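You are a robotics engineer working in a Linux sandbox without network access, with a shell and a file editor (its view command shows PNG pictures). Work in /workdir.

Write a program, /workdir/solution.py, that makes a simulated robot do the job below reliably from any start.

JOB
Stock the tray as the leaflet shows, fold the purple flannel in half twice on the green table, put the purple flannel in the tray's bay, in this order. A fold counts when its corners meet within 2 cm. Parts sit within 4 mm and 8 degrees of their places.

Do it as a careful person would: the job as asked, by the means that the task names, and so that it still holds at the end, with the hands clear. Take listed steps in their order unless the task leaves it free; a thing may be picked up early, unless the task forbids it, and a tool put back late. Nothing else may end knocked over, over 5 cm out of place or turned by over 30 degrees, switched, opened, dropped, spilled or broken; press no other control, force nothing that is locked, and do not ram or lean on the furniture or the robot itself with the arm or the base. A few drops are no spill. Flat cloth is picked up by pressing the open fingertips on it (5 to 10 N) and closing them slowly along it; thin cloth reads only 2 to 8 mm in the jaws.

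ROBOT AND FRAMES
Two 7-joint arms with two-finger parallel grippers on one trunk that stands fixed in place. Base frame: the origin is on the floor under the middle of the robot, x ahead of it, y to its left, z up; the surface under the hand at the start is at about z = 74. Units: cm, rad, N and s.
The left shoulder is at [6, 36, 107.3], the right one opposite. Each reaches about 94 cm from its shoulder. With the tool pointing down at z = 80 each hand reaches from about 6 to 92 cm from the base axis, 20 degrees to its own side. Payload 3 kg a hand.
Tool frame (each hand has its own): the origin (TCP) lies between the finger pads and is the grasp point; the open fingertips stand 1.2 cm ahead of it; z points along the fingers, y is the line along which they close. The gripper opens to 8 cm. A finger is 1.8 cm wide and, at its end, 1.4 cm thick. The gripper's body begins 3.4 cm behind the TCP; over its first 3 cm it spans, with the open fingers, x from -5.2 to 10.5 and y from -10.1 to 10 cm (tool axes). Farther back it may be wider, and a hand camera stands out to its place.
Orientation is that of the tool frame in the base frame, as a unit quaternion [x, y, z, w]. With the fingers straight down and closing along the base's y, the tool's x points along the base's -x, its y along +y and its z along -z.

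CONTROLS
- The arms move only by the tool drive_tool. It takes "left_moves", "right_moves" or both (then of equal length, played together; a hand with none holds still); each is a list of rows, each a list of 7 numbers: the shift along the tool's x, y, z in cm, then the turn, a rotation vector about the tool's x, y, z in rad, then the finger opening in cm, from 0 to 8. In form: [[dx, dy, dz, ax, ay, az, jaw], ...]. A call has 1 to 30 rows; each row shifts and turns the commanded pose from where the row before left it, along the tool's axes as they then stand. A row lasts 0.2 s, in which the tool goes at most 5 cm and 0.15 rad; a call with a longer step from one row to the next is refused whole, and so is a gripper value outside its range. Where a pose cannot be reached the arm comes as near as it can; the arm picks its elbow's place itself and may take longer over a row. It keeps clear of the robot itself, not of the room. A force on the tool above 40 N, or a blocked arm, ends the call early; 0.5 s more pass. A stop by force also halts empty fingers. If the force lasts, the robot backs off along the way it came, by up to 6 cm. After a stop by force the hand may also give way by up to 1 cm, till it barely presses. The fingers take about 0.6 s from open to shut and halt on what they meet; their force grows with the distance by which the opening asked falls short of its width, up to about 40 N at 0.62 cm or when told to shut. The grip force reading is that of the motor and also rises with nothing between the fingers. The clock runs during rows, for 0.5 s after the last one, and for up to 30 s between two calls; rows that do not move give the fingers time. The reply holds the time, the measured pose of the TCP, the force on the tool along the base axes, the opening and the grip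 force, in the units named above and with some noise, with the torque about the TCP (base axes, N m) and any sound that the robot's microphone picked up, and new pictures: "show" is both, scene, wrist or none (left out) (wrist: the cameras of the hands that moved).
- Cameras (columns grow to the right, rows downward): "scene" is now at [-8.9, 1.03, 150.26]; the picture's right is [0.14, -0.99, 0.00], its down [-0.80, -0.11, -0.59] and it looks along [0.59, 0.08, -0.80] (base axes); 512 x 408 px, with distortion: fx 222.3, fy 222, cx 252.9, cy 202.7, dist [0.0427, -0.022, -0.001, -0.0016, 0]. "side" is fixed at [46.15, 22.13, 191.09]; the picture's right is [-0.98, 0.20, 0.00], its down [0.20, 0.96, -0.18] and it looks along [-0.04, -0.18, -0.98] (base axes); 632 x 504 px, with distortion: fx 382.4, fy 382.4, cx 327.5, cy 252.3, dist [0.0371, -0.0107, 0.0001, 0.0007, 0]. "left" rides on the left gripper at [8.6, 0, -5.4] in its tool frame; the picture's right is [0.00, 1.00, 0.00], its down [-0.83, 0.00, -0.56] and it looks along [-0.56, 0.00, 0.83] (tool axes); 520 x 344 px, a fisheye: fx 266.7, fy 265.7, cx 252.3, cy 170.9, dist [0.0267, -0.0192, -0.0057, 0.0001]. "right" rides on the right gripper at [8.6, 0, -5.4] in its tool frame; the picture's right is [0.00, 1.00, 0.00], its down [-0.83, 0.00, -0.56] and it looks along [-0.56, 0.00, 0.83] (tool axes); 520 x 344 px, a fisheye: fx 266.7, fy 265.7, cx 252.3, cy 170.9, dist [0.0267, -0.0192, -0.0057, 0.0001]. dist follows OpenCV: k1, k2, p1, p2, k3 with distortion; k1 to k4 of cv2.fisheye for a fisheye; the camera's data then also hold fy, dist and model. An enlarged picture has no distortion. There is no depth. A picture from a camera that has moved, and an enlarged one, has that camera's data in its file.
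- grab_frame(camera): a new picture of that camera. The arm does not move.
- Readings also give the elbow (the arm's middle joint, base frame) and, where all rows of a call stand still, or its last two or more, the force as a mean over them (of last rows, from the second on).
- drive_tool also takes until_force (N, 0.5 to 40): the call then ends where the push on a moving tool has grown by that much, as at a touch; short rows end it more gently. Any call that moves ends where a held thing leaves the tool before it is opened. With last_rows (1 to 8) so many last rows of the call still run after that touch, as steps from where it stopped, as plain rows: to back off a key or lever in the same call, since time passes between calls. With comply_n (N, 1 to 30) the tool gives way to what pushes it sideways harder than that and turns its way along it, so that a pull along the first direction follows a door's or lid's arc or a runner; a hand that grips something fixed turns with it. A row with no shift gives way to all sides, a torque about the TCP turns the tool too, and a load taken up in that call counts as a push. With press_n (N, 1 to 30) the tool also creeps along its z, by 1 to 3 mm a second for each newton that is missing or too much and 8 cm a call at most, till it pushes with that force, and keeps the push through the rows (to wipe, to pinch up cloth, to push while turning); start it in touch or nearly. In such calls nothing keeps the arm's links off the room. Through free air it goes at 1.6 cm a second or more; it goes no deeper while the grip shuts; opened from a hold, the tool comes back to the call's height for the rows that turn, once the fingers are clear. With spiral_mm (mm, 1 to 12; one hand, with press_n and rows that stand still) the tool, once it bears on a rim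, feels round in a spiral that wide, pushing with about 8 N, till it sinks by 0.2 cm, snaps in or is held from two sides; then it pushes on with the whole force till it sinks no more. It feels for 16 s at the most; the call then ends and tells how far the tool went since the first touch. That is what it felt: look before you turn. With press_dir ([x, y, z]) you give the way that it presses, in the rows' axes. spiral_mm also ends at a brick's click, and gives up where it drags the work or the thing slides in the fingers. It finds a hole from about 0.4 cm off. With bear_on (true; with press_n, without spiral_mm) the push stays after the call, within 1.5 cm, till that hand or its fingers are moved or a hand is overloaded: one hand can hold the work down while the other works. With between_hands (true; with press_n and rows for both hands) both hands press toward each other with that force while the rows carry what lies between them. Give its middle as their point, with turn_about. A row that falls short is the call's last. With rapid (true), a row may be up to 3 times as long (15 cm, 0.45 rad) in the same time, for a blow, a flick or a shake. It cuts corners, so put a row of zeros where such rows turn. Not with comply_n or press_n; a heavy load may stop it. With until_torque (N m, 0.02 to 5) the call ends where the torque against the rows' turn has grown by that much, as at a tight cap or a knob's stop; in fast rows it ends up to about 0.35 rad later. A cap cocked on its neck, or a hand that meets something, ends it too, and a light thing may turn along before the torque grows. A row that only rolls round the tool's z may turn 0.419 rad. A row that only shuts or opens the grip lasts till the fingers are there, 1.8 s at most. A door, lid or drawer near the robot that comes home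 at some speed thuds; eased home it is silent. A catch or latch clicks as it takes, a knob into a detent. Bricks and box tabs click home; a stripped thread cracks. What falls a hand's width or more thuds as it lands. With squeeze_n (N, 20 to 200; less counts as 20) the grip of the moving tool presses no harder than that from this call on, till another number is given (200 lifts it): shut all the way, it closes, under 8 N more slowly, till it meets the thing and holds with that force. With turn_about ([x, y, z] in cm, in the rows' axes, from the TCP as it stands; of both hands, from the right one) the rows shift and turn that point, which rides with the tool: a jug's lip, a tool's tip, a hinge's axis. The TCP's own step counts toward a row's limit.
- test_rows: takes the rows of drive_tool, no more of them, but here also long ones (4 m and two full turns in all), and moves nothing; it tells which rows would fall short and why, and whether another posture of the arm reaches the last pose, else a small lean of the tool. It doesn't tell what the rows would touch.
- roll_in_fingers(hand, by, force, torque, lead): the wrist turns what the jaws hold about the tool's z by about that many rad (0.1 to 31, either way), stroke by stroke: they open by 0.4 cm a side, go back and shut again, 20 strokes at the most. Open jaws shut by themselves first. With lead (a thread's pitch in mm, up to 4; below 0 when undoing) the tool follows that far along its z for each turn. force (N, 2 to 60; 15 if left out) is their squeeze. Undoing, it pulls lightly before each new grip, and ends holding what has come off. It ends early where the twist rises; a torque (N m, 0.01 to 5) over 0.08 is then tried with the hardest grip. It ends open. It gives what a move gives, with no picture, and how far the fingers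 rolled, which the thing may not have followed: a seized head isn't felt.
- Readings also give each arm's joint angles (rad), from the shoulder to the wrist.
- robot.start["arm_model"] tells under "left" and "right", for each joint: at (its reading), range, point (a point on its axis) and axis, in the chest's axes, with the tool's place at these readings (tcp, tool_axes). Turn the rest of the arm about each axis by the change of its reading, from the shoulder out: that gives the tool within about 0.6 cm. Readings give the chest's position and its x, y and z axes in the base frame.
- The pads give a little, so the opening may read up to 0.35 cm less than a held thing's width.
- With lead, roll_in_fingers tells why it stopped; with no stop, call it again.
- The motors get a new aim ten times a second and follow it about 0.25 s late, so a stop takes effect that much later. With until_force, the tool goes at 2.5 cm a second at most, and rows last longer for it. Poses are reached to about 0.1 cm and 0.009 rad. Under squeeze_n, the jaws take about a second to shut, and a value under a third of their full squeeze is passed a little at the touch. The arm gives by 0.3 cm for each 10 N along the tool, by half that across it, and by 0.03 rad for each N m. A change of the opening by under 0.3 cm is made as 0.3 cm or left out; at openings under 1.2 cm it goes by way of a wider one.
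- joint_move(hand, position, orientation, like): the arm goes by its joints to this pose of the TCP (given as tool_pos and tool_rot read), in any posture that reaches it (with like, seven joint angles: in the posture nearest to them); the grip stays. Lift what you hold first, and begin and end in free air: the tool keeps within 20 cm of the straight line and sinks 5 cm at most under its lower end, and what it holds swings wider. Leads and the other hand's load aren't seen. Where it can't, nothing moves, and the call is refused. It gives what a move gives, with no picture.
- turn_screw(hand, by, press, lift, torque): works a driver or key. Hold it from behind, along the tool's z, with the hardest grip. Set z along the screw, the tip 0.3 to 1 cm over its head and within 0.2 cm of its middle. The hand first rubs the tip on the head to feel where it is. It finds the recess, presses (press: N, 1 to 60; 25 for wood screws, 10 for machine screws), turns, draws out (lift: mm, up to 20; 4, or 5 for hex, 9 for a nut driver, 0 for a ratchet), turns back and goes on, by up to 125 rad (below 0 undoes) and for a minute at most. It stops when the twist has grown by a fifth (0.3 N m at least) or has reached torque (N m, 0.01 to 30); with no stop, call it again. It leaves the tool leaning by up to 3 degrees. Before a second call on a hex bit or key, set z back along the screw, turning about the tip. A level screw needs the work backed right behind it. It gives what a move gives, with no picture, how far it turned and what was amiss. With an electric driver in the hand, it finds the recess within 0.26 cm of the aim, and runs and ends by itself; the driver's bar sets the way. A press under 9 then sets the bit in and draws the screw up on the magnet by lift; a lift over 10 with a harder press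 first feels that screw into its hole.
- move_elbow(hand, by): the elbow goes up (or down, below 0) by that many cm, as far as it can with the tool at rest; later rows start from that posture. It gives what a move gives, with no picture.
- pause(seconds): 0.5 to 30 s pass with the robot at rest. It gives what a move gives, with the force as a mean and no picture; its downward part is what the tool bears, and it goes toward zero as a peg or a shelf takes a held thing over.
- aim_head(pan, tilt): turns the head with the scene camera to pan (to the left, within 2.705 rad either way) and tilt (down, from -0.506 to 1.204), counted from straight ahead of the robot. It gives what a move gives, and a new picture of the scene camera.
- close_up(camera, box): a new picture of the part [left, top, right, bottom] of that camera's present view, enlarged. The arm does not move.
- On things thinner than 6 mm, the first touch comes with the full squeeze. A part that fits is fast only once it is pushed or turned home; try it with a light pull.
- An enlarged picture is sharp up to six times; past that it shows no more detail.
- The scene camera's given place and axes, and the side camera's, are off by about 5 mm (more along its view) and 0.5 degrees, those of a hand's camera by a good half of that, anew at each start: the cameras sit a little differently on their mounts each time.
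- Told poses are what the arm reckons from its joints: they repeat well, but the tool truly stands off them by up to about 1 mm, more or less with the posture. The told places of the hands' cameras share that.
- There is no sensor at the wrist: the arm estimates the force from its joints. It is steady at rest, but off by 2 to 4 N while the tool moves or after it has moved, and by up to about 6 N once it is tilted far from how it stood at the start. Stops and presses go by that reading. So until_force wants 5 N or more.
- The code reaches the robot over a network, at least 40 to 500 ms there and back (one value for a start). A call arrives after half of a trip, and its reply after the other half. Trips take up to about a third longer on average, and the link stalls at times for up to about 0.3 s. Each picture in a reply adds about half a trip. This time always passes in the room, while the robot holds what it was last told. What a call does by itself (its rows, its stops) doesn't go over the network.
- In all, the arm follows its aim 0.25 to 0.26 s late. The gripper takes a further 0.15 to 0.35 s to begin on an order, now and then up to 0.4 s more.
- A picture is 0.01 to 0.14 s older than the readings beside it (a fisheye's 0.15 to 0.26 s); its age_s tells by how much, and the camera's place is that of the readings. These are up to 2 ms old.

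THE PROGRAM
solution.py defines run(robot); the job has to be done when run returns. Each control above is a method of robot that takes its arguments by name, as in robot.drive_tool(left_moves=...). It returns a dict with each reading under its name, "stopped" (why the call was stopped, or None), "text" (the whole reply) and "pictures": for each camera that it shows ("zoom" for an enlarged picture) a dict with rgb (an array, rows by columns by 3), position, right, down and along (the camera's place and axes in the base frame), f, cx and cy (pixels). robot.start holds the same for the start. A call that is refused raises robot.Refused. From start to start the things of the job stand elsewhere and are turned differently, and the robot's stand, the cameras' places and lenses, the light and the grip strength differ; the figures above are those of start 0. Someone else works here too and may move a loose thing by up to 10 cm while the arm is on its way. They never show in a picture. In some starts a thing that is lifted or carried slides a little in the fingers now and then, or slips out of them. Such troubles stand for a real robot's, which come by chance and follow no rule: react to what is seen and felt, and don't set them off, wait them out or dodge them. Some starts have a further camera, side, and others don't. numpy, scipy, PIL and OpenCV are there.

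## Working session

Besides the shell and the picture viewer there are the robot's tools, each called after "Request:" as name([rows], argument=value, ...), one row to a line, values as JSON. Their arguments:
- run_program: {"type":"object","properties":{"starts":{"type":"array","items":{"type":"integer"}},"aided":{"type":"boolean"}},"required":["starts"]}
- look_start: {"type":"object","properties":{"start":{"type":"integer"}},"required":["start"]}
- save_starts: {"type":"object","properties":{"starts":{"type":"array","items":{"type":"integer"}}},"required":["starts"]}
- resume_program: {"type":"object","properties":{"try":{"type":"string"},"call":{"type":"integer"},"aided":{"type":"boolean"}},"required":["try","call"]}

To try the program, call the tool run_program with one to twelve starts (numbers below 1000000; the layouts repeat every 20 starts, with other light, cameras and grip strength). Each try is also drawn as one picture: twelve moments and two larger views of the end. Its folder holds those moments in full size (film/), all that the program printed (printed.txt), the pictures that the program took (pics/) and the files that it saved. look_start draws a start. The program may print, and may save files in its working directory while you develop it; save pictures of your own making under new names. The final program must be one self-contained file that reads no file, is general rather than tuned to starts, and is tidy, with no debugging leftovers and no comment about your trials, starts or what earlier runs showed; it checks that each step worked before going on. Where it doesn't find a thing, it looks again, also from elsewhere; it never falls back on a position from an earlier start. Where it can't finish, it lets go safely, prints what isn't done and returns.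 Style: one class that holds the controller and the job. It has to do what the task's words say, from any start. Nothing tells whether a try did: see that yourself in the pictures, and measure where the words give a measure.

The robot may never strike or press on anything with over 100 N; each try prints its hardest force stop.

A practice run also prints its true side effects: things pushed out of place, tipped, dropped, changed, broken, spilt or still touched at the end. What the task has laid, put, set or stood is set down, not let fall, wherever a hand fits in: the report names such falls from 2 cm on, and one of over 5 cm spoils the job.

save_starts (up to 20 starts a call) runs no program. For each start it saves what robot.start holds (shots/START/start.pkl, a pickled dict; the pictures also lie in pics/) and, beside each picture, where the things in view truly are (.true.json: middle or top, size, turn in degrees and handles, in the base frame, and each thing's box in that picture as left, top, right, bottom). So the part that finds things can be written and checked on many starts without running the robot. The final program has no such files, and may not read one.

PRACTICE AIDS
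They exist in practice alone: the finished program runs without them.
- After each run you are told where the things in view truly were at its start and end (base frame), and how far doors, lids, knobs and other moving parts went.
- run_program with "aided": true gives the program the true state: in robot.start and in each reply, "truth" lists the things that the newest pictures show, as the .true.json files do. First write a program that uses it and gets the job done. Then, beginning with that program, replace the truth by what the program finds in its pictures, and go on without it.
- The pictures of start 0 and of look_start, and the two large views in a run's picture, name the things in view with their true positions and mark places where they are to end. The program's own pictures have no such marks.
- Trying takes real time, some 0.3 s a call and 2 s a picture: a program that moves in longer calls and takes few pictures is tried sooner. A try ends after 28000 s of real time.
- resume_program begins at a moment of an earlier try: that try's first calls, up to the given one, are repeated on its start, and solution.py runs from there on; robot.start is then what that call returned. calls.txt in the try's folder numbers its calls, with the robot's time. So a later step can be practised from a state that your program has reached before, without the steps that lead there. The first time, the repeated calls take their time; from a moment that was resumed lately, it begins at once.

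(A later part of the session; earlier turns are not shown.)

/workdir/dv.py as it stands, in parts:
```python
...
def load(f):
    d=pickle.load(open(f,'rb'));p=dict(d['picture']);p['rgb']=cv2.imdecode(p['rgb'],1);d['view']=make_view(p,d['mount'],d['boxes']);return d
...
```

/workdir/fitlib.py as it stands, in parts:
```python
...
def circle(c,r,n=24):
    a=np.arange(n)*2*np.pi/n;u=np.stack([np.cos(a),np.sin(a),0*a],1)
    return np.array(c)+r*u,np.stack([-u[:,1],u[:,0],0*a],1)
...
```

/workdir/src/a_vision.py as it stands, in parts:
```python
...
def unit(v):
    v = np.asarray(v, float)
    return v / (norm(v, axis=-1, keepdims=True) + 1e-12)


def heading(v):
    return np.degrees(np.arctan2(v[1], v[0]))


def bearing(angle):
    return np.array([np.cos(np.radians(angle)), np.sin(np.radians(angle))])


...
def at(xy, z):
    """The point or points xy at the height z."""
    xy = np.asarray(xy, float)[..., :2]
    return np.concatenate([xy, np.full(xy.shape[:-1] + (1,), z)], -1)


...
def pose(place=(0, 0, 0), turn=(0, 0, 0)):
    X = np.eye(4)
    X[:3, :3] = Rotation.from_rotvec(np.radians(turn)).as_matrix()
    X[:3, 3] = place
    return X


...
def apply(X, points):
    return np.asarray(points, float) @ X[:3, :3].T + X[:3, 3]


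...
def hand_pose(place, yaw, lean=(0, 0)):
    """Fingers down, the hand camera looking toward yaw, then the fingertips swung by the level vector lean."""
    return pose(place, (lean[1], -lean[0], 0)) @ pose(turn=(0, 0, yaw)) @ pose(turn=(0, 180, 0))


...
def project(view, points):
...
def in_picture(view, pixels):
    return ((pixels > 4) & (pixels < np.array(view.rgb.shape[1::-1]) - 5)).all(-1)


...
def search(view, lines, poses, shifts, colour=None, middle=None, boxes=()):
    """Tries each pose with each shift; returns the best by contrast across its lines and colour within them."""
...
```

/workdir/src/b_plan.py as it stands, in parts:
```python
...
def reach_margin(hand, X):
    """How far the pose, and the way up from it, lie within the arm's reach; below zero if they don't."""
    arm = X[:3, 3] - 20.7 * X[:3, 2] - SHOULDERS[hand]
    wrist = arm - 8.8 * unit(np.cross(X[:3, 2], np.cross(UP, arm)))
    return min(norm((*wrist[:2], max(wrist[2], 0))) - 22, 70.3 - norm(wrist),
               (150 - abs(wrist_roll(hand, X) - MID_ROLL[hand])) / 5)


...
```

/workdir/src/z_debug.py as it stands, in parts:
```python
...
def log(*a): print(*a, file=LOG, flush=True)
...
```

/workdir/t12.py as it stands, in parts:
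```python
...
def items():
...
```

View /workdir/v/a.png

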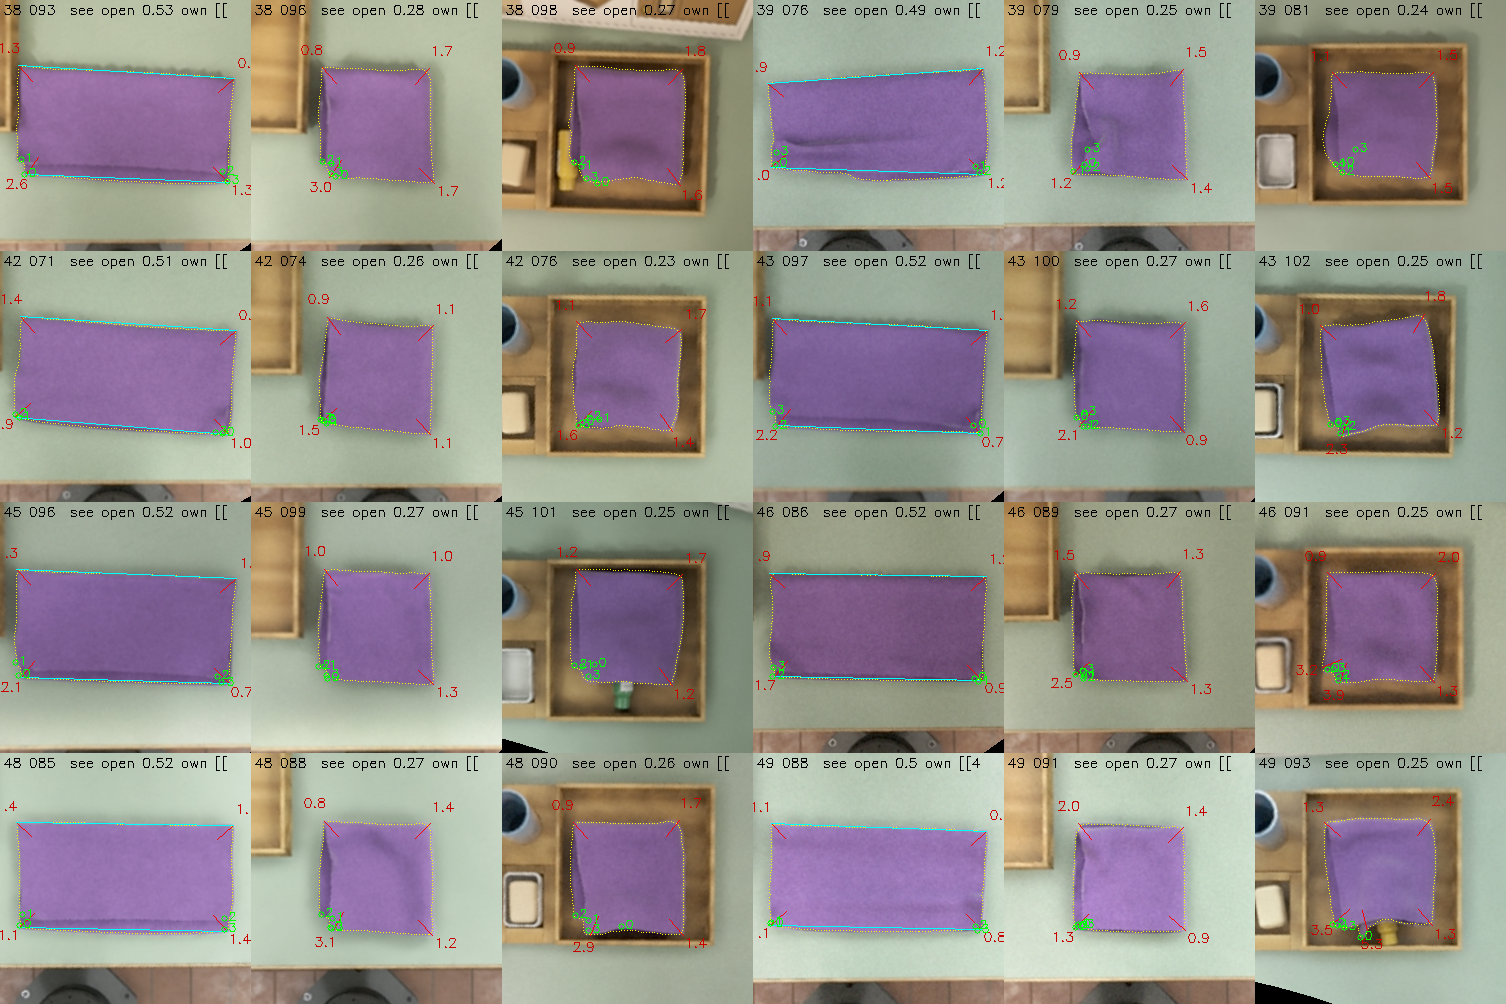

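```bash
cd /workdir; nproc; python3 -c "import mujoco" 2>&1 | tail -1; cat > gb.py <<'E'
import sys,re,glob,pickle,numpy as np
np.set_printoptions(precision=1,suppress=True,linewidth=200)
for run in sys.argv[1:]:
    L=open(run+'/log.txt','rb').read();S=[]
    for f in sorted(glob.glob(run+'/d*.pkl')):
        d=pickle.load(open(f,'rb'))
        if d['name']=='cloth': S.append((L[:d['line']].decode().splitlines()[-1].split()[0],d))
    for i,(tag,d) in enumerate(S):
        if tag=='servo' and S[i-1][0]=='servo' and i+1<len(S):
            C=np.array(d['truth']['purple flannel']['own_corners']);E=np.array(S[i+1][1]['truth']['purple flannel']['own_corners'])
            m=re.search(r"end \[(.*?)\] \{'left': array\((.*?)\), 'right': array\((.*?)\)",L[d['line']:].decode());end=np.array(m[1].split(),float);tips=[np.array(eval(m[k])) for k in (2,3)]
            ac=(tips[0]-tips[1]);ac/=np.linalg.norm(ac);al=ac[::-1]*(1,-1);R=np.array([[*al,0],[*ac,0],[0,0,1]])
            out=[]
            for h,side,tip in zip(('left','right'),(1,-1),tips):
                T=d['tool'][h][:3,3];o=np.argsort(np.linalg.norm(C-T,axis=1));t,b=sorted(o[:2],key=lambda k:-C[k,2])
                Te=end+np.array([*(side*12.8*ac),0]);M=np.diag([1,side,1])@R
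                out+=['|held',M@(C[t]-T),'final-tcp',M@(E[t]-Te),'bot-tip',(M@(C[b]-[*tip,0]))[:2],'botmove',(M@(E[b]-C[b]))[:2]]
            print(run[-2:],*out)
E
python3 gb.py runs/024_start* runs/023_start3*; grep -h -B12 'STOP stopped in row.*limit' runs/024_start{40,47}/log.txt | sed -E 's/own \[\[.*\]\]//' | cut -c1-150 | tail -26
```

```text
2
38 |held [0.4 0.4 0.4] final-tcp [-1.9  2.4 -0.6] bot-tip [0.3 0.1] botmove [-0.4  0.3] |held [-0.2  0.  -1.2] final-tcp [-2.   1.  -1.9] bot-tip [ 0.7 -0.1] botmove [-0.2 -0.1]
39 |held [-0.2  0.1 -0.8] final-tcp [-2.9  2.4 -0.7] bot-tip [3.6 0.2] botmove [-0.8  0.8] |held [0.1 0.  0.4] final-tcp [-2.6  0.8 -0.8] bot-tip [0.6 0.1] botmove [-0.1 -0.5]
40 |held [-0.   0.  -1.3] final-tcp [-2.   1.5 -1.7] bot-tip [ 0.6 -0.2] botmove [0.5 0.1] |held [ 0.1  0.2 -1.1] final-tcp [-2.2  1.9 -1.7] bot-tip [ 0.5 -0. ] botmove [-0.1 -0.1]
41 |held [-0.1 -0.  -0.1] final-tcp [-1.9  0.6 -0.5] bot-tip [0.3 0.2] botmove [ 0.7 -0.1] |held [ 0.3  0.4 -1.2] final-tcp [-1.8  2.4 -2. ] bot-tip [0.6 0.3] botmove [-0.3 -0. ]
42 |held [ 0.   0.2 -1.1] final-tcp [-2.6  2.2 -2.2] bot-tip [0.6 0.1] botmove [ 0.3 -0.1] |held [-0.3 -0.1 -1.3] final-tcp [-3.1  1.  -1.9] bot-tip [ 1.  -0.2] botmove [-0.3  0. ]
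43 |held [ 0.2  0.3 -1.1] final-tcp [-1.9  2.2 -2.1] bot-tip [0.3 0.1] botmove [-0.5 -0. ] |held [ 0.1  0.1 -1.2] final-tcp [-2.6  1.3 -1. ] bot-tip [0.3 0.1] botmove [0. 0.]
45 |held [ 0.2  0.3 -0.6] final-tcp [-2.   2.5 -1.5] bot-tip [ 0.4 -0.2] botmove [-0.2  0.4] |held [-0.  -0.2 -0. ] final-tcp [-2.3  1.  -1. ] bot-tip [ 1.3 -0.1] botmove [-0.6 -0.4]
46 |held [-0.   0.1 -1.2] final-tcp [-2.1  1.7 -1.9] bot-tip [ 0.3 -0.1] botmove [0.2 0.1] |held [ 0.   0.2 -0.9] final-tcp [-3.   1.7 -1.9] bot-tip [0.8 0.2] botmove [-0.4 -0.2]
48 |held [0.4 0.3 0.3] final-tcp [-1.7  1.1 -0.6] bot-tip [0.4 0.1] botmove [ 0.3 -0. ] |held [ 0.1  0.2 -1.1] final-tcp [-2.2  2.3 -1.9] bot-tip [0.8 0.2] botmove [-0.8  0.1]
49 |held [ 0.2  0.3 -0. ] final-tcp [-2.6  1.5 -1.1] bot-tip [0.6 0. ] botmove [0.5 0. ] |held [ 0.1  0.2 -1.1] final-tcp [-2.4  2.2 -1.8] bot-tip [1.  0.1] botmove [0.  0.3]
35 |held [0.4 0.5 0.7] final-tcp [-2.9  1.3 -1. ] bot-tip [0.3 0.2] botmove [ 0.6 -0.8] |held [-0.   0.2 -1.4] final-tcp [-3.8  1.9 -2.5] bot-tip [0.2 0.2] botmove [0.7 0.5]
state 0 t 483.6 area 331 [23.12 18.98] fill 0.75
  hover open 0.39 
    changed 0.01
    press [-1.9, 1.7, 6.4]
    pinch 1 0.66
  drag [ 48.16 -47.55] flaw 1.0 to [ 48.5 -75. ] turn 22 
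  see open 0.81 
state 0 t 506.7 area 699 [26.2 30.4] fill 0.88
  hover open 0.81 
    changed 0.04
    press [-3.2, 1.5, 15.6]
  STOP stopped in row 11 (right hand): the force on the tool passed its limit at 44 N (the readings are from after th
--
  see open 0.37 
state 0 t 308.1 area 329 [24.79 18.26] fill 0.73
  hover open 0.37 
    changed 0.02
    press [-1.9, 0.3, 3.9]
    pinch 1 0.65
  drag [ 46.71 -38.49] flaw 1.2 to [ 53.5 -67. ] turn 70 
  see open 0.59 
state 0 t 331.7 area 529 [22.85 31.61] fill 0.73
  hover open 0.59 
    changed 0.04
    press [-4.7, 0.4, 17.8]
  STOP stopped in row 3 (right hand): the force on the tool passed its limit at 44 N (the readings are from after the
```

```bash
cd /workdir; cat > gc.py <<'E'
from dv import *
out=[]
for run in sys.argv[1:]:
    L=open(run+'/log.txt','rb').read();S=[]
    for f in sorted(glob.glob(run+'/d*.pkl')):
        d=pickle.load(open(f,'rb'))
        if d['name']=='cloth': S.append((L[:d['line']].decode().splitlines()[-1],f))
    for i,(l,f) in enumerate(S):
        if 'GAP' in l and i+1<len(S) and 'hover' in S[i+1][0]:
            d=load(S[i+1][1]);v=d['view'];C=np.array(d['truth']['purple flannel']['own_corners']);P=project(v,C)
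            k=np.argsort(P[:,0]+0*P[:,1]);P=P[in_picture(v,P)]
            if not len(P): continue
            c=P.mean(0).astype(int);x0,y0=np.clip(c-60,0,(520-120,344-120));im=cv2.resize(v.rgb[y0:y0+120,x0:x0+120],None,fx=3,fy=3,interpolation=cv2.INTER_CUBIC)
            im=np.uint8(np.clip(im*1.5,0,255))
            for p in P: cv2.circle(im,tuple(int(t) for t in (p-(x0,y0)+.5)*3),2,(0,255,0),1)
            out.append(im)
while len(out)%4: out.append(out[0]*0)
cv2.imwrite('v/a.png',np.vstack([np.hstack(out[i:i+4]) for i in range(0,len(out),4)])[...,::-1])
E
python3 gc.py runs/024_start{38,40,42,43,46,48}
```

```text
(no output)
```

View /workdir/v/a.png

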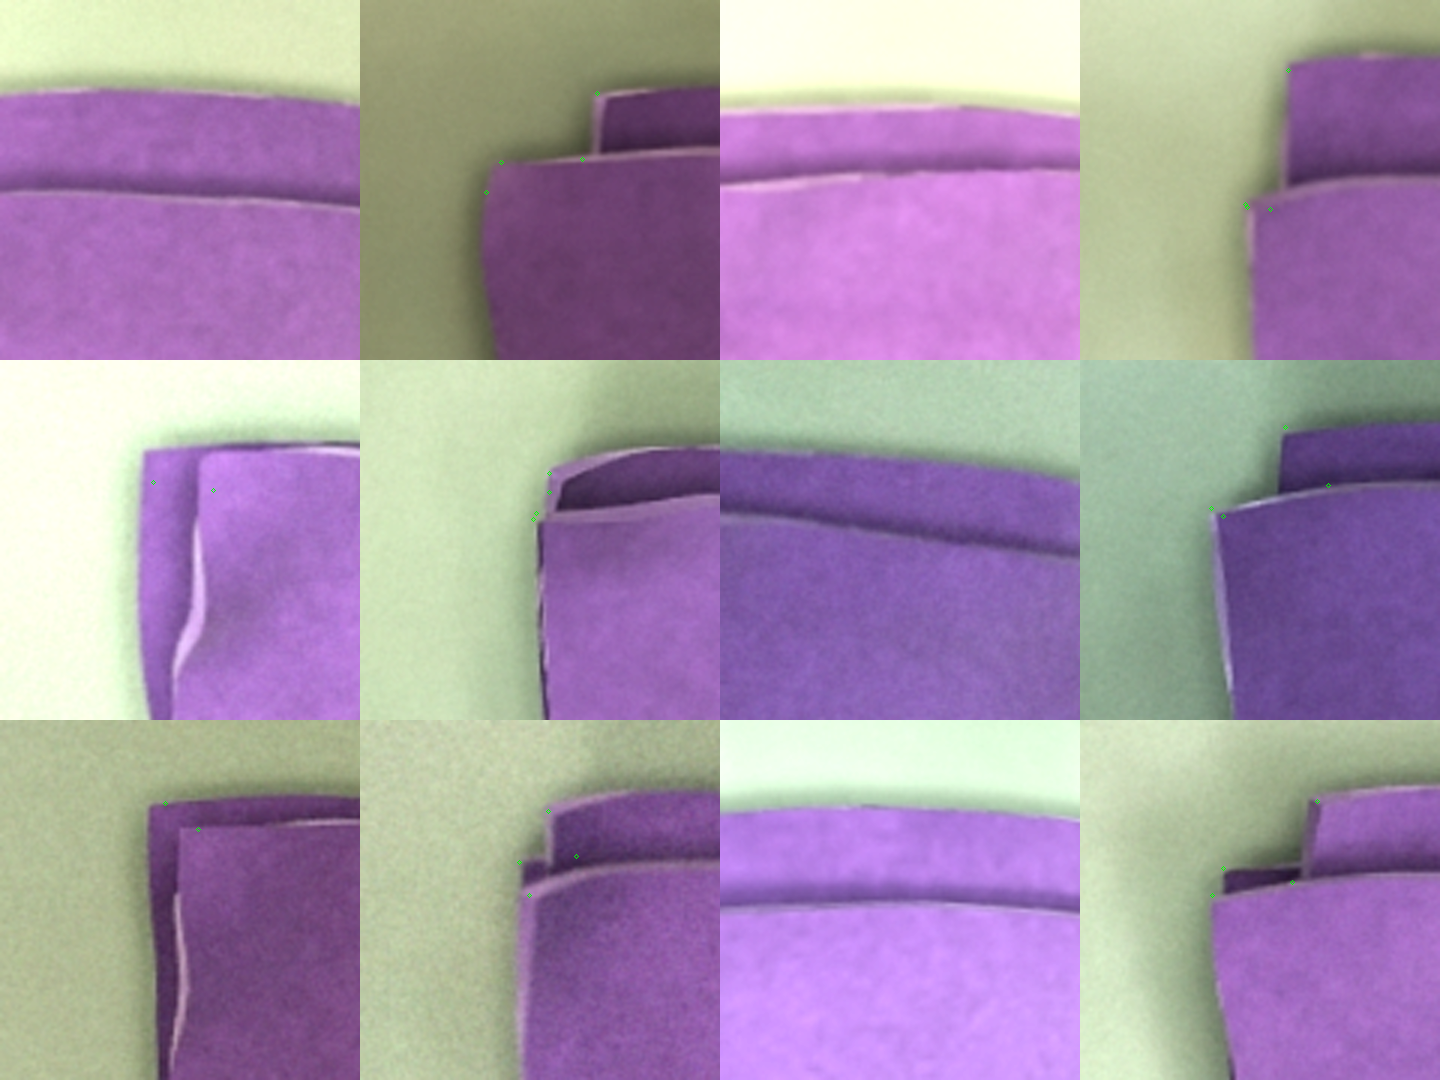

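```bash
cd /workdir; for d in runs/024_start*; do sed -n '/calibrate right/,$p' $d/log.txt | grep -E '^    (press|pinch)|limit' | sed -E 's/\[[-0-9.]+, [-0-9.]+, ([-0-9.]+)\]/\1/g; s/STOP stopped in (row [0-9]+).*/STOP \1/; s/ +press/;/; s/ +pinch/ p/' | tr -d '\n'; echo; done; cat base.py | head -70
```

```text
; 6.7 p 1 0.47; 9.1 p 1 0.62; 8.7 p 1 0.38; 8.5 p 1 0.45; 9.5 6.2 p 1 0.53 0.4; 8.1 p 2 0.95; 4.2 p 4 1.15
; 7.7 p 1 0.63; 7.7 p 1 0.57; 6.8 p 1 0.33; 4.7 p 1 0.57; 7.0 6.6 p 1 0.42 0.39; 5.8 p 2 0.6; 7.9 p 4 1.47
; 6.4 p 1 0.66; 15.6  STOP row 11 p 1 0.66; 7.1 p 1 0.27; 7.3 p 1 0.35; 7.4 p 1 0.59; 4.9 p 1 0.62; 7.8 2.9 p 1 0.55 0.66; 8.5 4.8 p 1 0.7 0.35; 4.0 p 2 0.9; 4.5 p 4 1.29
; 3.8 p 1 0.6; 6.9 p 1 0.7; 4.0 p 1 0.55; 3.0 p 1 0.62; 3.7 p 1 0.44; 4.3 p 1 0.44; 7.3 2.8 p 1 0.75 0.6; 4.2 2.6 p 1 0.6 0.49; 2.9 p 2 0.99; 2.9 p 4 1.12
; 5.1 p 1 0.57; 16.3 p 1 0.53; 7.5 p 1 0.61; 3.8 p 1 0.59; 5.9 p 1 0.55; 4.0 p 1 0.61; 4.9 7.0 p 1 0.59 0.5; 6.1 p 2 1.11; 4.0 p 4 1.34
; 10.3 p 1 0.66; 6.7 p 1 0.6; 6.2 p 1 0.56; 8.0 6.6 p 1 0.52 0.6; 5.6 p 2 0.97; 4.6 p 4 1.14

; 5.5 p 1 0.59; 16.5  STOP row 9 p 1 0.65; 7.0 p 1 0.53; 3.8 p 1 0.49; 4.0 5.0 p 1 0.65 0.3; 8.1 7.9 p 1 0.47 0.46; 4.5 p 2 1.06; 5.4 p 4 1.35  STOP row 11
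; 6.9 p 1 0.48; 7.5 p 1 0.54; 5.3 p 1 0.51; 4.6 p 1 0.51; 5.1 4.6 p 1 0.54 0.48; 6.4 5.2 p 1 0.48 0.51; 4.7 p 2 0.85; 5.2 p 4 1.26
; 3.9 p 1 0.65; 17.8  STOP row 3 p 1 2.68; 4.9 p 1 0.59; 2.5 p 1 0.53; 2.2 p 1 0.51; 4.8 p 1 0.3; 3.2 3.6 p 1 0.38 0.53; 4.7 4.0 p 1 0.67 0.29; 4.1 3.7 p 1 0.36 0.34; 2.6 4.2 p 1 0.53 0.29
; 5.4 p 1 0.63; 9.4 p 1 0.7; 4.7 p 1 0.41; 2.2 p 1 0.67; 6.0 8.2 p 1 0.41 0.67; 1.2 p 2 0.78; 6.1 p 4 1.26
; 4.6 p 1 0.45; 15.7 p 1 0.66; 4.9 p 1 0.42; 5.5 p 1 0.54; 5.0 p 1 0.42; 9.0 p 1 0.42; 6.1 5.1 p 1 0.39 0.6; 4.3 p 2 1.11; 7.1 p 4 1.53  STOP row 11
import numpy as np, cv2, pickle, math, time
from scipy.spatial.transform import Rotation as Rot
DOWN=Rot.from_quat([0,1,0,0])
def ori(yaw=0,tilt=0,roll=0):
    """yaw about base z; tilt>0: fingers lean toward the camera-far side (tool -x); degrees"""
    return Rot.from_euler('z',yaw,degrees=True)*DOWN*Rot.from_euler('y',-tilt,degrees=True)*Rot.from_euler('x',roll,degrees=True)
LOG=open('log.txt','w')
def log(*a): print(*a,file=LOG,flush=True)
np.set_printoptions(precision=2,suppress=True,linewidth=200)
class Dev:
    def __init__(s,robot):
        s.robot=robot;s.r=robot.start;s.jaw={h:s.r[h+'_finger_gap'] for h in('left','right')}
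        for h in s.jaw:
            if s.r[h+'_grip_force']>5: s.jaw[h]=0
        s.T={};s.take(s.r);s.cam=s.r['pictures'].get('scene')
    def take(s,r):
        if 'left_tool_pos' in r: s.r=r
        for t in r.get('truth',[]): s.T[t['name']]=t
        if 'scene' in r['pictures']: s.cam=r['pictures']['scene']
        return r
    def pos(s,h): return np.array(s.r[h+'_tool_pos'],float)
    def rot(s,h): return Rot.from_quat(s.r[h+'_tool_rot'])
    def st(s,tag=''):
        r=s.r
        log(tag,'t',r['t'],r['stopped'],*[f"| {h[0]} {s.pos(h)} F{np.array(r[h+'_ft_force'])} gap {r[h+'_finger_gap']} g {r[h+'_grip_force']}" for h in('left','right')])
    def go(s,step=4.,astep=.14,hold=0,**kw):
        """left/right = list of (pos,rot,jaw) waypoints"""
        W={h:kw.pop(h) for h in('left','right') if h in kw}
        for h in W:
            if isinstance(W[h],tuple): W[h]=[W[h]]
        cur={h:(s.pos(h),s.rot(h),s.jaw[h]) for h in W};rows={h:[] for h in W}
        for k in range(len(next(iter(W.values())))):
            n=1;tg={}
            for h in W:
                w=tuple(W[h][k])+(None,None);p,R,j=cur[h]
                tg[h]=(p if w[0] is None else np.array(w[0],float),R if w[1] is None else w[1],j if w[2] is None else w[2])
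                n=max(n,math.ceil(np.linalg.norm(tg[h][0]-p)/step),math.ceil((R.inv()*tg[h][1]).magnitude()/astep))
            for h in W:
                p,R,j=cur[h];rv=(R.inv()*tg[h][1]).as_rotvec()/n
                for i in range(n):
                    rows[h].append([*R.inv().apply((tg[h][0]-p)/n),*rv,tg[h][2]]);R=R*Rot.from_rotvec(rv)
                cur[h]=tg[h]
        for h in W:
            s.jaw[h]=cur[h][2];rows[h]+=[[0]*6+[s.jaw[h]]]*hold
        N=len(next(iter(rows.values())))
        for i in range(0,N,30):
            s.take(s.robot.drive_tool(**{h+'_moves':rows[h][i:i+30] for h in W},**kw))
            if s.r['stopped']: break
        return s.r
    def pinch(s,hs,n=8,force=7,to=0):
        if isinstance(hs,str): hs=[hs]
        a={h+'_moves':[[0]*6+[s.jaw[h]]]*3+[[0]*6+[j] for j in np.linspace(s.jaw[h],to,n+1)[1:]]+[[0]*6+[to]]*2 for h in hs}
        for h in hs:s.jaw[h]=to
        s.take(s.robot.drive_tool(**a,press_n=force))
    def zoom(s,P,w=100,cam='scene'):
        c=s.cam if cam=='scene' else s.take(s.robot.grab_frame(camera=cam))['pictures'][cam]
        d=np.array(P,float)-c['position'];z=d@c['along']
        u=c['cx']+c['f']*(d@c['right'])/z;v=c['cy']+c['f']*(d@c['down'])/z
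        h=w*.8
        r=s.take(s.robot.close_up(camera=cam,box=[int(u-w/2),int(v-h/2),int(u+w/2),int(v+h/2)]))
        return r['pictures']['zoom']
    def fl(s,tag=''):
        t=s.T['purple flannel'];log(tag,'own',t['own_corners'],'open',t.get('lies_open'),'top',t['top_z'],{k:v for k,v in t.items() if k not in('name','own_corners','corners','lies_open','top_z','box')})
        return np.array(t['own_corners'])
def unit(v): v=np.array(v,float);return v/np.linalg.norm(v)
def P(xy,z): return np.array([xy[0],xy[1],z],float)
def ang(v): return np.degrees(np.arctan2(v[1],v[0]))
def wrap(a,c=0,p=360): return (a-c+p/2)%p-p/2+c
def grab(s,G,op=3.5,z=75.35):
    """G: hand -> (xy,yaw)"""
```

```bash
cd /workdir; python3 - <<'E'
import json,glob,numpy as np
for s in range(20):
    T={}
    for f in glob.glob(f'shots/{s}/**/*.true.json',recursive=True):
        j=json.load(open(f));j=j if isinstance(j,list) else j.get('things',j)
        for t in j: T[t['name']]=t
    tr=np.array(T['welcome tray']['centre'])
    P=[(np.array(t['centre'])-tr)[:2].round().astype(int).tolist() for n,t in T.items() if any(k in n for k in('bottle','tumbler','soap'))]
    c=T['purple flannel'];print(s,tr[:2],'yaw',T['welcome tray']['yaw'],'right-of-tray',[p for p in P if p[1]<-12],'cloth',np.mean(c['own_corners'],0)[:2].round()-tr[:2].round())
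E
cat runs/024_start39/calls.txt | tail -14 | cut -c1-220
```

```text
0 [55.4 17. ] yaw -90.0 right-of-tray [[-2, -31], [-8, -26], [-15, -37]] cloth [ -3. -53.]
1 [70.4 27. ] yaw -90.0 right-of-tray [[-6, -26], [-12, -37]] cloth [  3. -53.]
2 [60.4 27. ] yaw -90.0 right-of-tray [[-20, -20], [-13, -34]] cloth [  2. -57.]
3 [55.4 32. ] yaw -90.0 right-of-tray [[-18, -18], [-9, -32]] cloth [  1. -61.]
4 [55.4 32. ] yaw -90.0 right-of-tray [[-16, -21], [-15, -14], [-6, -35], [-14, -30]] cloth [ -4. -58.]
5 [55.4 22. ] yaw -90.0 right-of-tray [[-19, -18]] cloth [ -8. -58.]
6 [60.4 32. ] yaw -90.0 right-of-tray [[-17, -16], [-8, -24], [-19, -30]] cloth [ -5. -64.]
7 [60.4 27. ] yaw -90.0 right-of-tray [[-20, -18], [-9, -27]] cloth [ -3. -59.]
8 [60.4 17. ] yaw -90.0 right-of-tray [[-17, -16], [-15, -26], [-10, -42]] cloth [ -9. -57.]
9 [65.4 22. ] yaw -90.0 right-of-tray [[-19, -21], [-17, -31]] cloth [ -4. -58.]
10 [60.4 27. ] yaw -90.0 right-of-tray [[-20, -15], [-8, -40]] cloth [  2. -64.]
11 [65.4 17. ] yaw -90.0 right-of-tray [[-17, -14], [-15, -33], [-3, -30]] cloth [ -4. -63.]
12 [60.4 17. ] yaw -90.0 right-of-tray [[-20, -17], [-21, -31], [-11, -31]] cloth [  4. -56.]
13 [50.4 22. ] yaw -90.0 right-of-tray [[-19, -22], [-10, -30]] cloth [ -1. -58.]
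14 [60.4 17. ] yaw -90.0 right-of-tray [[-4, -35], [-13, -37]] cloth [ -3. -58.]
15 [55.4 12. ] yaw -90.0 right-of-tray [[-20, -19], [-18, -46], [-1, -25]] cloth [ -6. -56.]
16 [50.4 27. ] yaw -90.0 right-of-tray [[-19, -37], [-9, -24], [-19, -26]] cloth [ -2. -52.]
17 [60.4 22. ] yaw -90.0 right-of-tray [[1, -30], [-12, -43], [-22, -22]] cloth [ -7. -57.]
18 [55.4 27. ] yaw -90.0 right-of-tray [[-5, -26], [-22, -15], [-18, -38]] cloth [  0. -62.]
19 [60.4 22. ] yaw -90.0 right-of-tray [[-14, -34], [-3, -26]] cloth [ -2. -63.]
271 530.3 s grab_frame
272 536.1 s drive_tool
273 542.8 s drive_tool
274 544.3 s drive_tool
275 544.4 s grab_frame
276 546.2 s drive_tool
277 546.4 s grab_frame
278 548.0 s drive_tool
279 550.9 s drive_tool
280 557.2 s drive_tool
281 561.0 s drive_tool
282 564.1 s drive_tool
283 567.4 s drive_tool
284 567.6 s grab_frame
```

```bash
cd /workdir; python3 - <<'E'
import pickle
s=pickle.load(open('shots/0/start.pkl','rb'));m=s['arm_model']['left']
print(type(m));print(m)
E
for r in runs/0*_start{25,37,38,39,44}; do echo == $r; grep -A7 -E 'left the tool|LOST' $r/log.txt | grep -vE 'tray|own' | cut -c1-130 | head -9; done 2>/dev/null | head -70
```

```text
<class 'dict'>
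{'at': [0.21747, 0.08762, 0.14434, 2.16595, -0.0171, 0.88872, 0.37141], 'range': [[-2.86234, 2.86234], [-1.72788, 1.72788], [-2.86234, 2.86234], [0.10472, 3.03687], [-2.86234, 2.86234], [-0.57596, 3.12414], [-3.64774, 2.07694]], 'point': [[6.0, 36.0, 0.0], [6.0, 36.0, 0.0], [8.7, 35.4, 31.48], [16.38, 32.49, 30.76], [49.06, 19.9, 12.97], [49.06, 19.9, 12.97], [57.26, 16.7, 2.27]], 'axis': [[0.0, 0.0, -1.0], [0.2158, 0.9764, 0.0], [-0.0854, 0.0189, -0.9962], [0.3535, 0.9353, -0.0126], [-0.7235, 0.2819, 0.6302], [0.3636, 0.9316, 0.0006], [-0.0006, -0.0005, 1.0]], 'slides': [False, False, False, False, False, False, False], 'tcp': [57.27, 16.71, -7.73], 'tool_axes': [[-1.0, 0.0006, -0.0006], [0.0006, 1.0, 0.0005], [0.0006, 0.0005, -1.0]]}
== runs/017_start25
== runs/019_start25
== runs/020_start25
  STOP stopped in row 4 (left hand): the held thing left the tool; the commanded pose is now the measured one
  LOST 0.0
  sight dish 0.88 E[ 0.13 -0.03  0.  ] y0 t0/0
  check [-10.62  -3.8   -0.6 ] turn -78.2
dish t 298.3
  plan cost 0.7 pitch 0 yaw 12 spot
  sight dish 0.82 E[0.17 0.01 0.  ] y0 t0/0
  held 0.70 0.82 0.69 dev [-0.01  0.02  0.04][ 0. -0.  0.] E[ 0.17  0.   -0.03] y0 t0/0
  grip 0.25 24.1
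== runs/023_start37
  STOP stopped in row 12 (left hand): the held thing left the tool; the commanded pose is now the measured one
  LOST 0.0
  sight soap 0.83 E[ 0.5  -0.51 -1.3 ] y2 t0/155
  check [ -2.76 -14.32  -0.5 ] turn -20.3
soap t 139.0
  plan cost 3.5 pitch 0 yaw 160 place yaw 0
  sight soap 0.67 E[-0.78  0.58 -1.3 ] y-6 t0/155
  no plan
  sight soap 0.75 E[ 0.24 -0.01 -1.3 ] y-3 t0/155
== runs/024_start38
  STOP stopped in row 5 (left hand): the held thing left the tool; the commanded pose is now the measured one
  LOST 0.0
  sight green 0.87 E[ 0.   -0.07 -0.07] y0 t90/90
  check [21.93 -9.97  0.73] turn 170.3
green t 264.2
  no plan
  sight green 0.90 E[ 0.06 -0.07 -0.07] y1 t90/90
  no plan
  sight green 0.88 E[ 0.07 -0.07 -0.07] y1 t90/90
== runs/024_start39
  STOP stopped in row 8 (left hand): the held thing left the tool; the commanded pose is now the measured one
soap t 268.6
  plan cost 3.1 pitch 0 yaw 0 place yaw 0
  sight soap 0.59 E[-0.02  0.66  0.  ] y-3 t0/0
  plan cost 7.8 pitch 0 yaw -0 place yaw 0
  sight soap 0.84 E[0.06 0.01 0.  ] y0 t0/0
  plan cost 1.2 pitch 0 yaw -87 spot
  sight soap 0.70 E[-0.04 -0.22  0.  ] y-2 t0/0
== runs/024_start44
  STOP stopped in row 13 (left hand): the held thing left the tool; the commanded pose is now the measured one
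  LOST 0.0
  sight green 0.77 E[-0.05  0.02  0.  ] y12 t0/0
  check [ 9.51 23.52  0.  ] turn -56.1
green t 141.1
  plan cost 1.3 pitch 0 yaw -26 place yaw 30
  sight green 0.76 E[-0.02  0.03  0.  ] y2 t0/0
  held 0.68 0.82 0.77 dev [-0.05  0.05 -0.14][-0.  1.  0.] E[0.05 0.06 0.16] y2 t1/0
  grip 2.62 22.8
```

```bash
cd /workdir; cat > ik.py <<'E'
import pickle,numpy as np
exec(open('src/a_vision.py').read()+open('src/b_plan.py').read())
from scipy.optimize import least_squares
m=pickle.load(open('shots/0/start.pkl','rb'))['arm_model']['left']
q0=np.array(m['at']);R=np.array(m['range']);Pt=np.array(m['point'])+(0,0,107.31);Ax=unit(np.array(m['axis']))
T0=pose(np.array(m['tcp'])+(0,0,107.31));T0[:3,:3]=np.array(m['tool_axes']).T
def fk(q):
    X=np.eye(4);pts=[]
    for i in range(7):
        pts.append(apply(X,Pt[i]));X=X@pose(Pt[i],np.degrees(Ax[i]*(q[i]-q0[i])))@pose(-Pt[i])
    return X@T0,np.array(pts)
def ik(X,like,w=.02):
    def f(q):
        Y=fk(q)[0];return np.r_[(Y[:3,3]-X[:3,3])/10,Rotation.from_matrix(Y[:3,:3]@X[:3,:3].T).as_rotvec()*2,w*(q-like)*(1,1,3,1,1,1,1)]
    r=least_squares(f,np.clip(like,R[:,0]+.11,R[:,1]-.11),bounds=(R[:,0]+.1,R[:,1]-.1),max_nfev=40);return r.x,norm(r.fun[:6])
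if __name__=='__main__':
    np.set_printoptions(precision=1,suppress=True,linewidth=200)
    for p in ((38,10),(58,18),(45,-10)):
        az=heading(np.array(p)-(6,36));print(p)
        for rel in range(-180,180,30):
            X=hand_pose(at(p,79.3),az+rel,-70*bearing(az+rel));best=[]
            for j5 in(-1.3,0,1.3):
              for j7 in(-2.5,-.8,1):
                q,e=ik(X,np.array([-np.radians(az),.4,0,2,j5,1.2,j7]))
                if e<.02: best.append((abs(q[2])+abs(q[4])*.3,q))
            if best:
                q=min(best,key=lambda b:b[0])[1];pts=fk(q)[1];print(' yaw-az',rel,q,'elbow z %.0f wrist z %.0f'%(pts[3,2]-74,pts[4,2]-74),'model reach %.1f'%reach_margin('left',X))
            else: print(' yaw-az',rel,'none')
E
time python3 ik.py
```

```text
(38, 10)
 yaw-az -180 [ 2.2  1.  -0.9  2.8 -2.8  1.1  0.9] elbow z 45 wrist z 17 model reach -3.2
 yaw-az -150 [ 1.   0.4 -0.   2.7 -2.3  1.2  0. ] elbow z 59 wrist z 21 model reach -0.2
 yaw-az -120 [ 1.1  0.5  0.   2.5 -1.6  1.2 -0.1] elbow z 58 wrist z 21 model reach 5.0
 yaw-az -90 [ 1.1  0.6  0.   2.3 -1.1  1.3 -0.3] elbow z 55 wrist z 20 model reach 17.9
 yaw-az -60 [ 1.   0.7 -0.   2.  -0.7  1.5 -0.3] elbow z 52 wrist z 20 model reach 18.8
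 yaw-az -30 [ 0.9  0.8 -0.   1.8 -0.3  1.7 -0.2] elbow z 49 wrist z 21 model reach 13.2
 yaw-az 0 [ 0.7  0.9 -0.   1.7  0.   1.8 -0. ] elbow z 48 wrist z 21 model reach 11.3
 yaw-az 30 [ 0.5  0.8 -0.   1.8  0.3  1.7  0.2] elbow z 49 wrist z 21 model reach 13.2
 yaw-az 60 [ 0.4  0.7 -0.   2.   0.7  1.6  0.3] elbow z 52 wrist z 20 model reach 9.0
 yaw-az 90 [0.3 0.6 0.  2.3 1.1 1.3 0.3] elbow z 55 wrist z 20 model reach 3.0
 yaw-az 120 [ 0.3  0.5 -0.   2.5  1.6  1.2  0.1] elbow z 58 wrist z 21 model reach -3.0
 yaw-az 150 [ 0.4  0.4  0.   2.7  2.3  1.2 -0. ] elbow z 59 wrist z 21 model reach -3.0
(58, 18)
 yaw-az -180 none
 yaw-az -150 [ 0.5  0.6  0.   2.4 -2.4  1.  -0.2] elbow z 56 wrist z 21 model reach 9.0
 yaw-az -120 [ 0.6  0.6  0.   2.2 -1.7  1.2 -0.4] elbow z 54 wrist z 20 model reach 15.0
 yaw-az -90 [ 0.7  0.8 -0.   1.9 -1.1  1.4 -0.5] elbow z 50 wrist z 20 model reach 16.3
 yaw-az -60 [ 0.6  1.  -0.   1.4 -0.7  1.7 -0.5] elbow z 44 wrist z 20 model reach 6.1
 yaw-az -30 [ 0.5  1.3  0.   0.9 -0.4  2.1 -0.3] elbow z 35 wrist z 20 model reach -0.2
 yaw-az 0 none
 yaw-az 30 [0.2 1.3 0.  0.9 0.4 2.1 0.4] elbow z 35 wrist z 20 model reach -0.2
 yaw-az 60 [0.1 1.  0.  1.4 0.7 1.7 0.5] elbow z 44 wrist z 20 model reach 6.1
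 yaw-az 90 [-0.   0.8  0.   1.9  1.1  1.4  0.5] elbow z 50 wrist z 20 model reach 3.0
 yaw-az 120 [ 0.1  0.6 -0.   2.2  1.7  1.2  0.4] elbow z 54 wrist z 20 model reach -3.0
 yaw-az 150 [ 0.2  0.6 -0.   2.4  2.4  1.   0.2] elbow z 56 wrist z 21 model reach -3.0
(45, -10)
 yaw-az -180 none
 yaw-az -150 [ 1.   0.6 -0.   2.2 -2.4  1.  -0.2] elbow z 54 wrist z 20 model reach 9.0
 yaw-az -120 [ 1.1  0.7  0.   2.  -1.7  1.1 -0.4] elbow z 52 wrist z 20 model reach 15.0
 yaw-az -90 [ 1.2  0.9 -0.   1.7 -1.1  1.4 -0.6] elbow z 47 wrist z 19 model reach 11.6
 yaw-az -60 [ 1.1  1.2 -0.   1.1 -0.7  1.8 -0.6] elbow z 38 wrist z 19 model reach 1.1
 yaw-az -30 none
 yaw-az 0 none
 yaw-az 30 none
 yaw-az 60 [ 0.6  1.2 -0.   1.1  0.8  1.9  0.6] elbow z 38 wrist z 19 model reach 1.1
 yaw-az 90 [ 0.6  0.9 -0.   1.7  1.1  1.4  0.6] elbow z 47 wrist z 19 model reach 3.0
 yaw-az 120 [ 0.6  0.7 -0.   2.   1.7  1.1  0.4] elbow z 52 wrist z 20 model reach -3.0
 yaw-az 150 [ 0.7  0.6 -0.   2.2  2.4  1.   0.2] elbow z 54 wrist z 20 model reach -3.0
real	0m11.899s
user	0m11.865s
sys	0m0.093s
```

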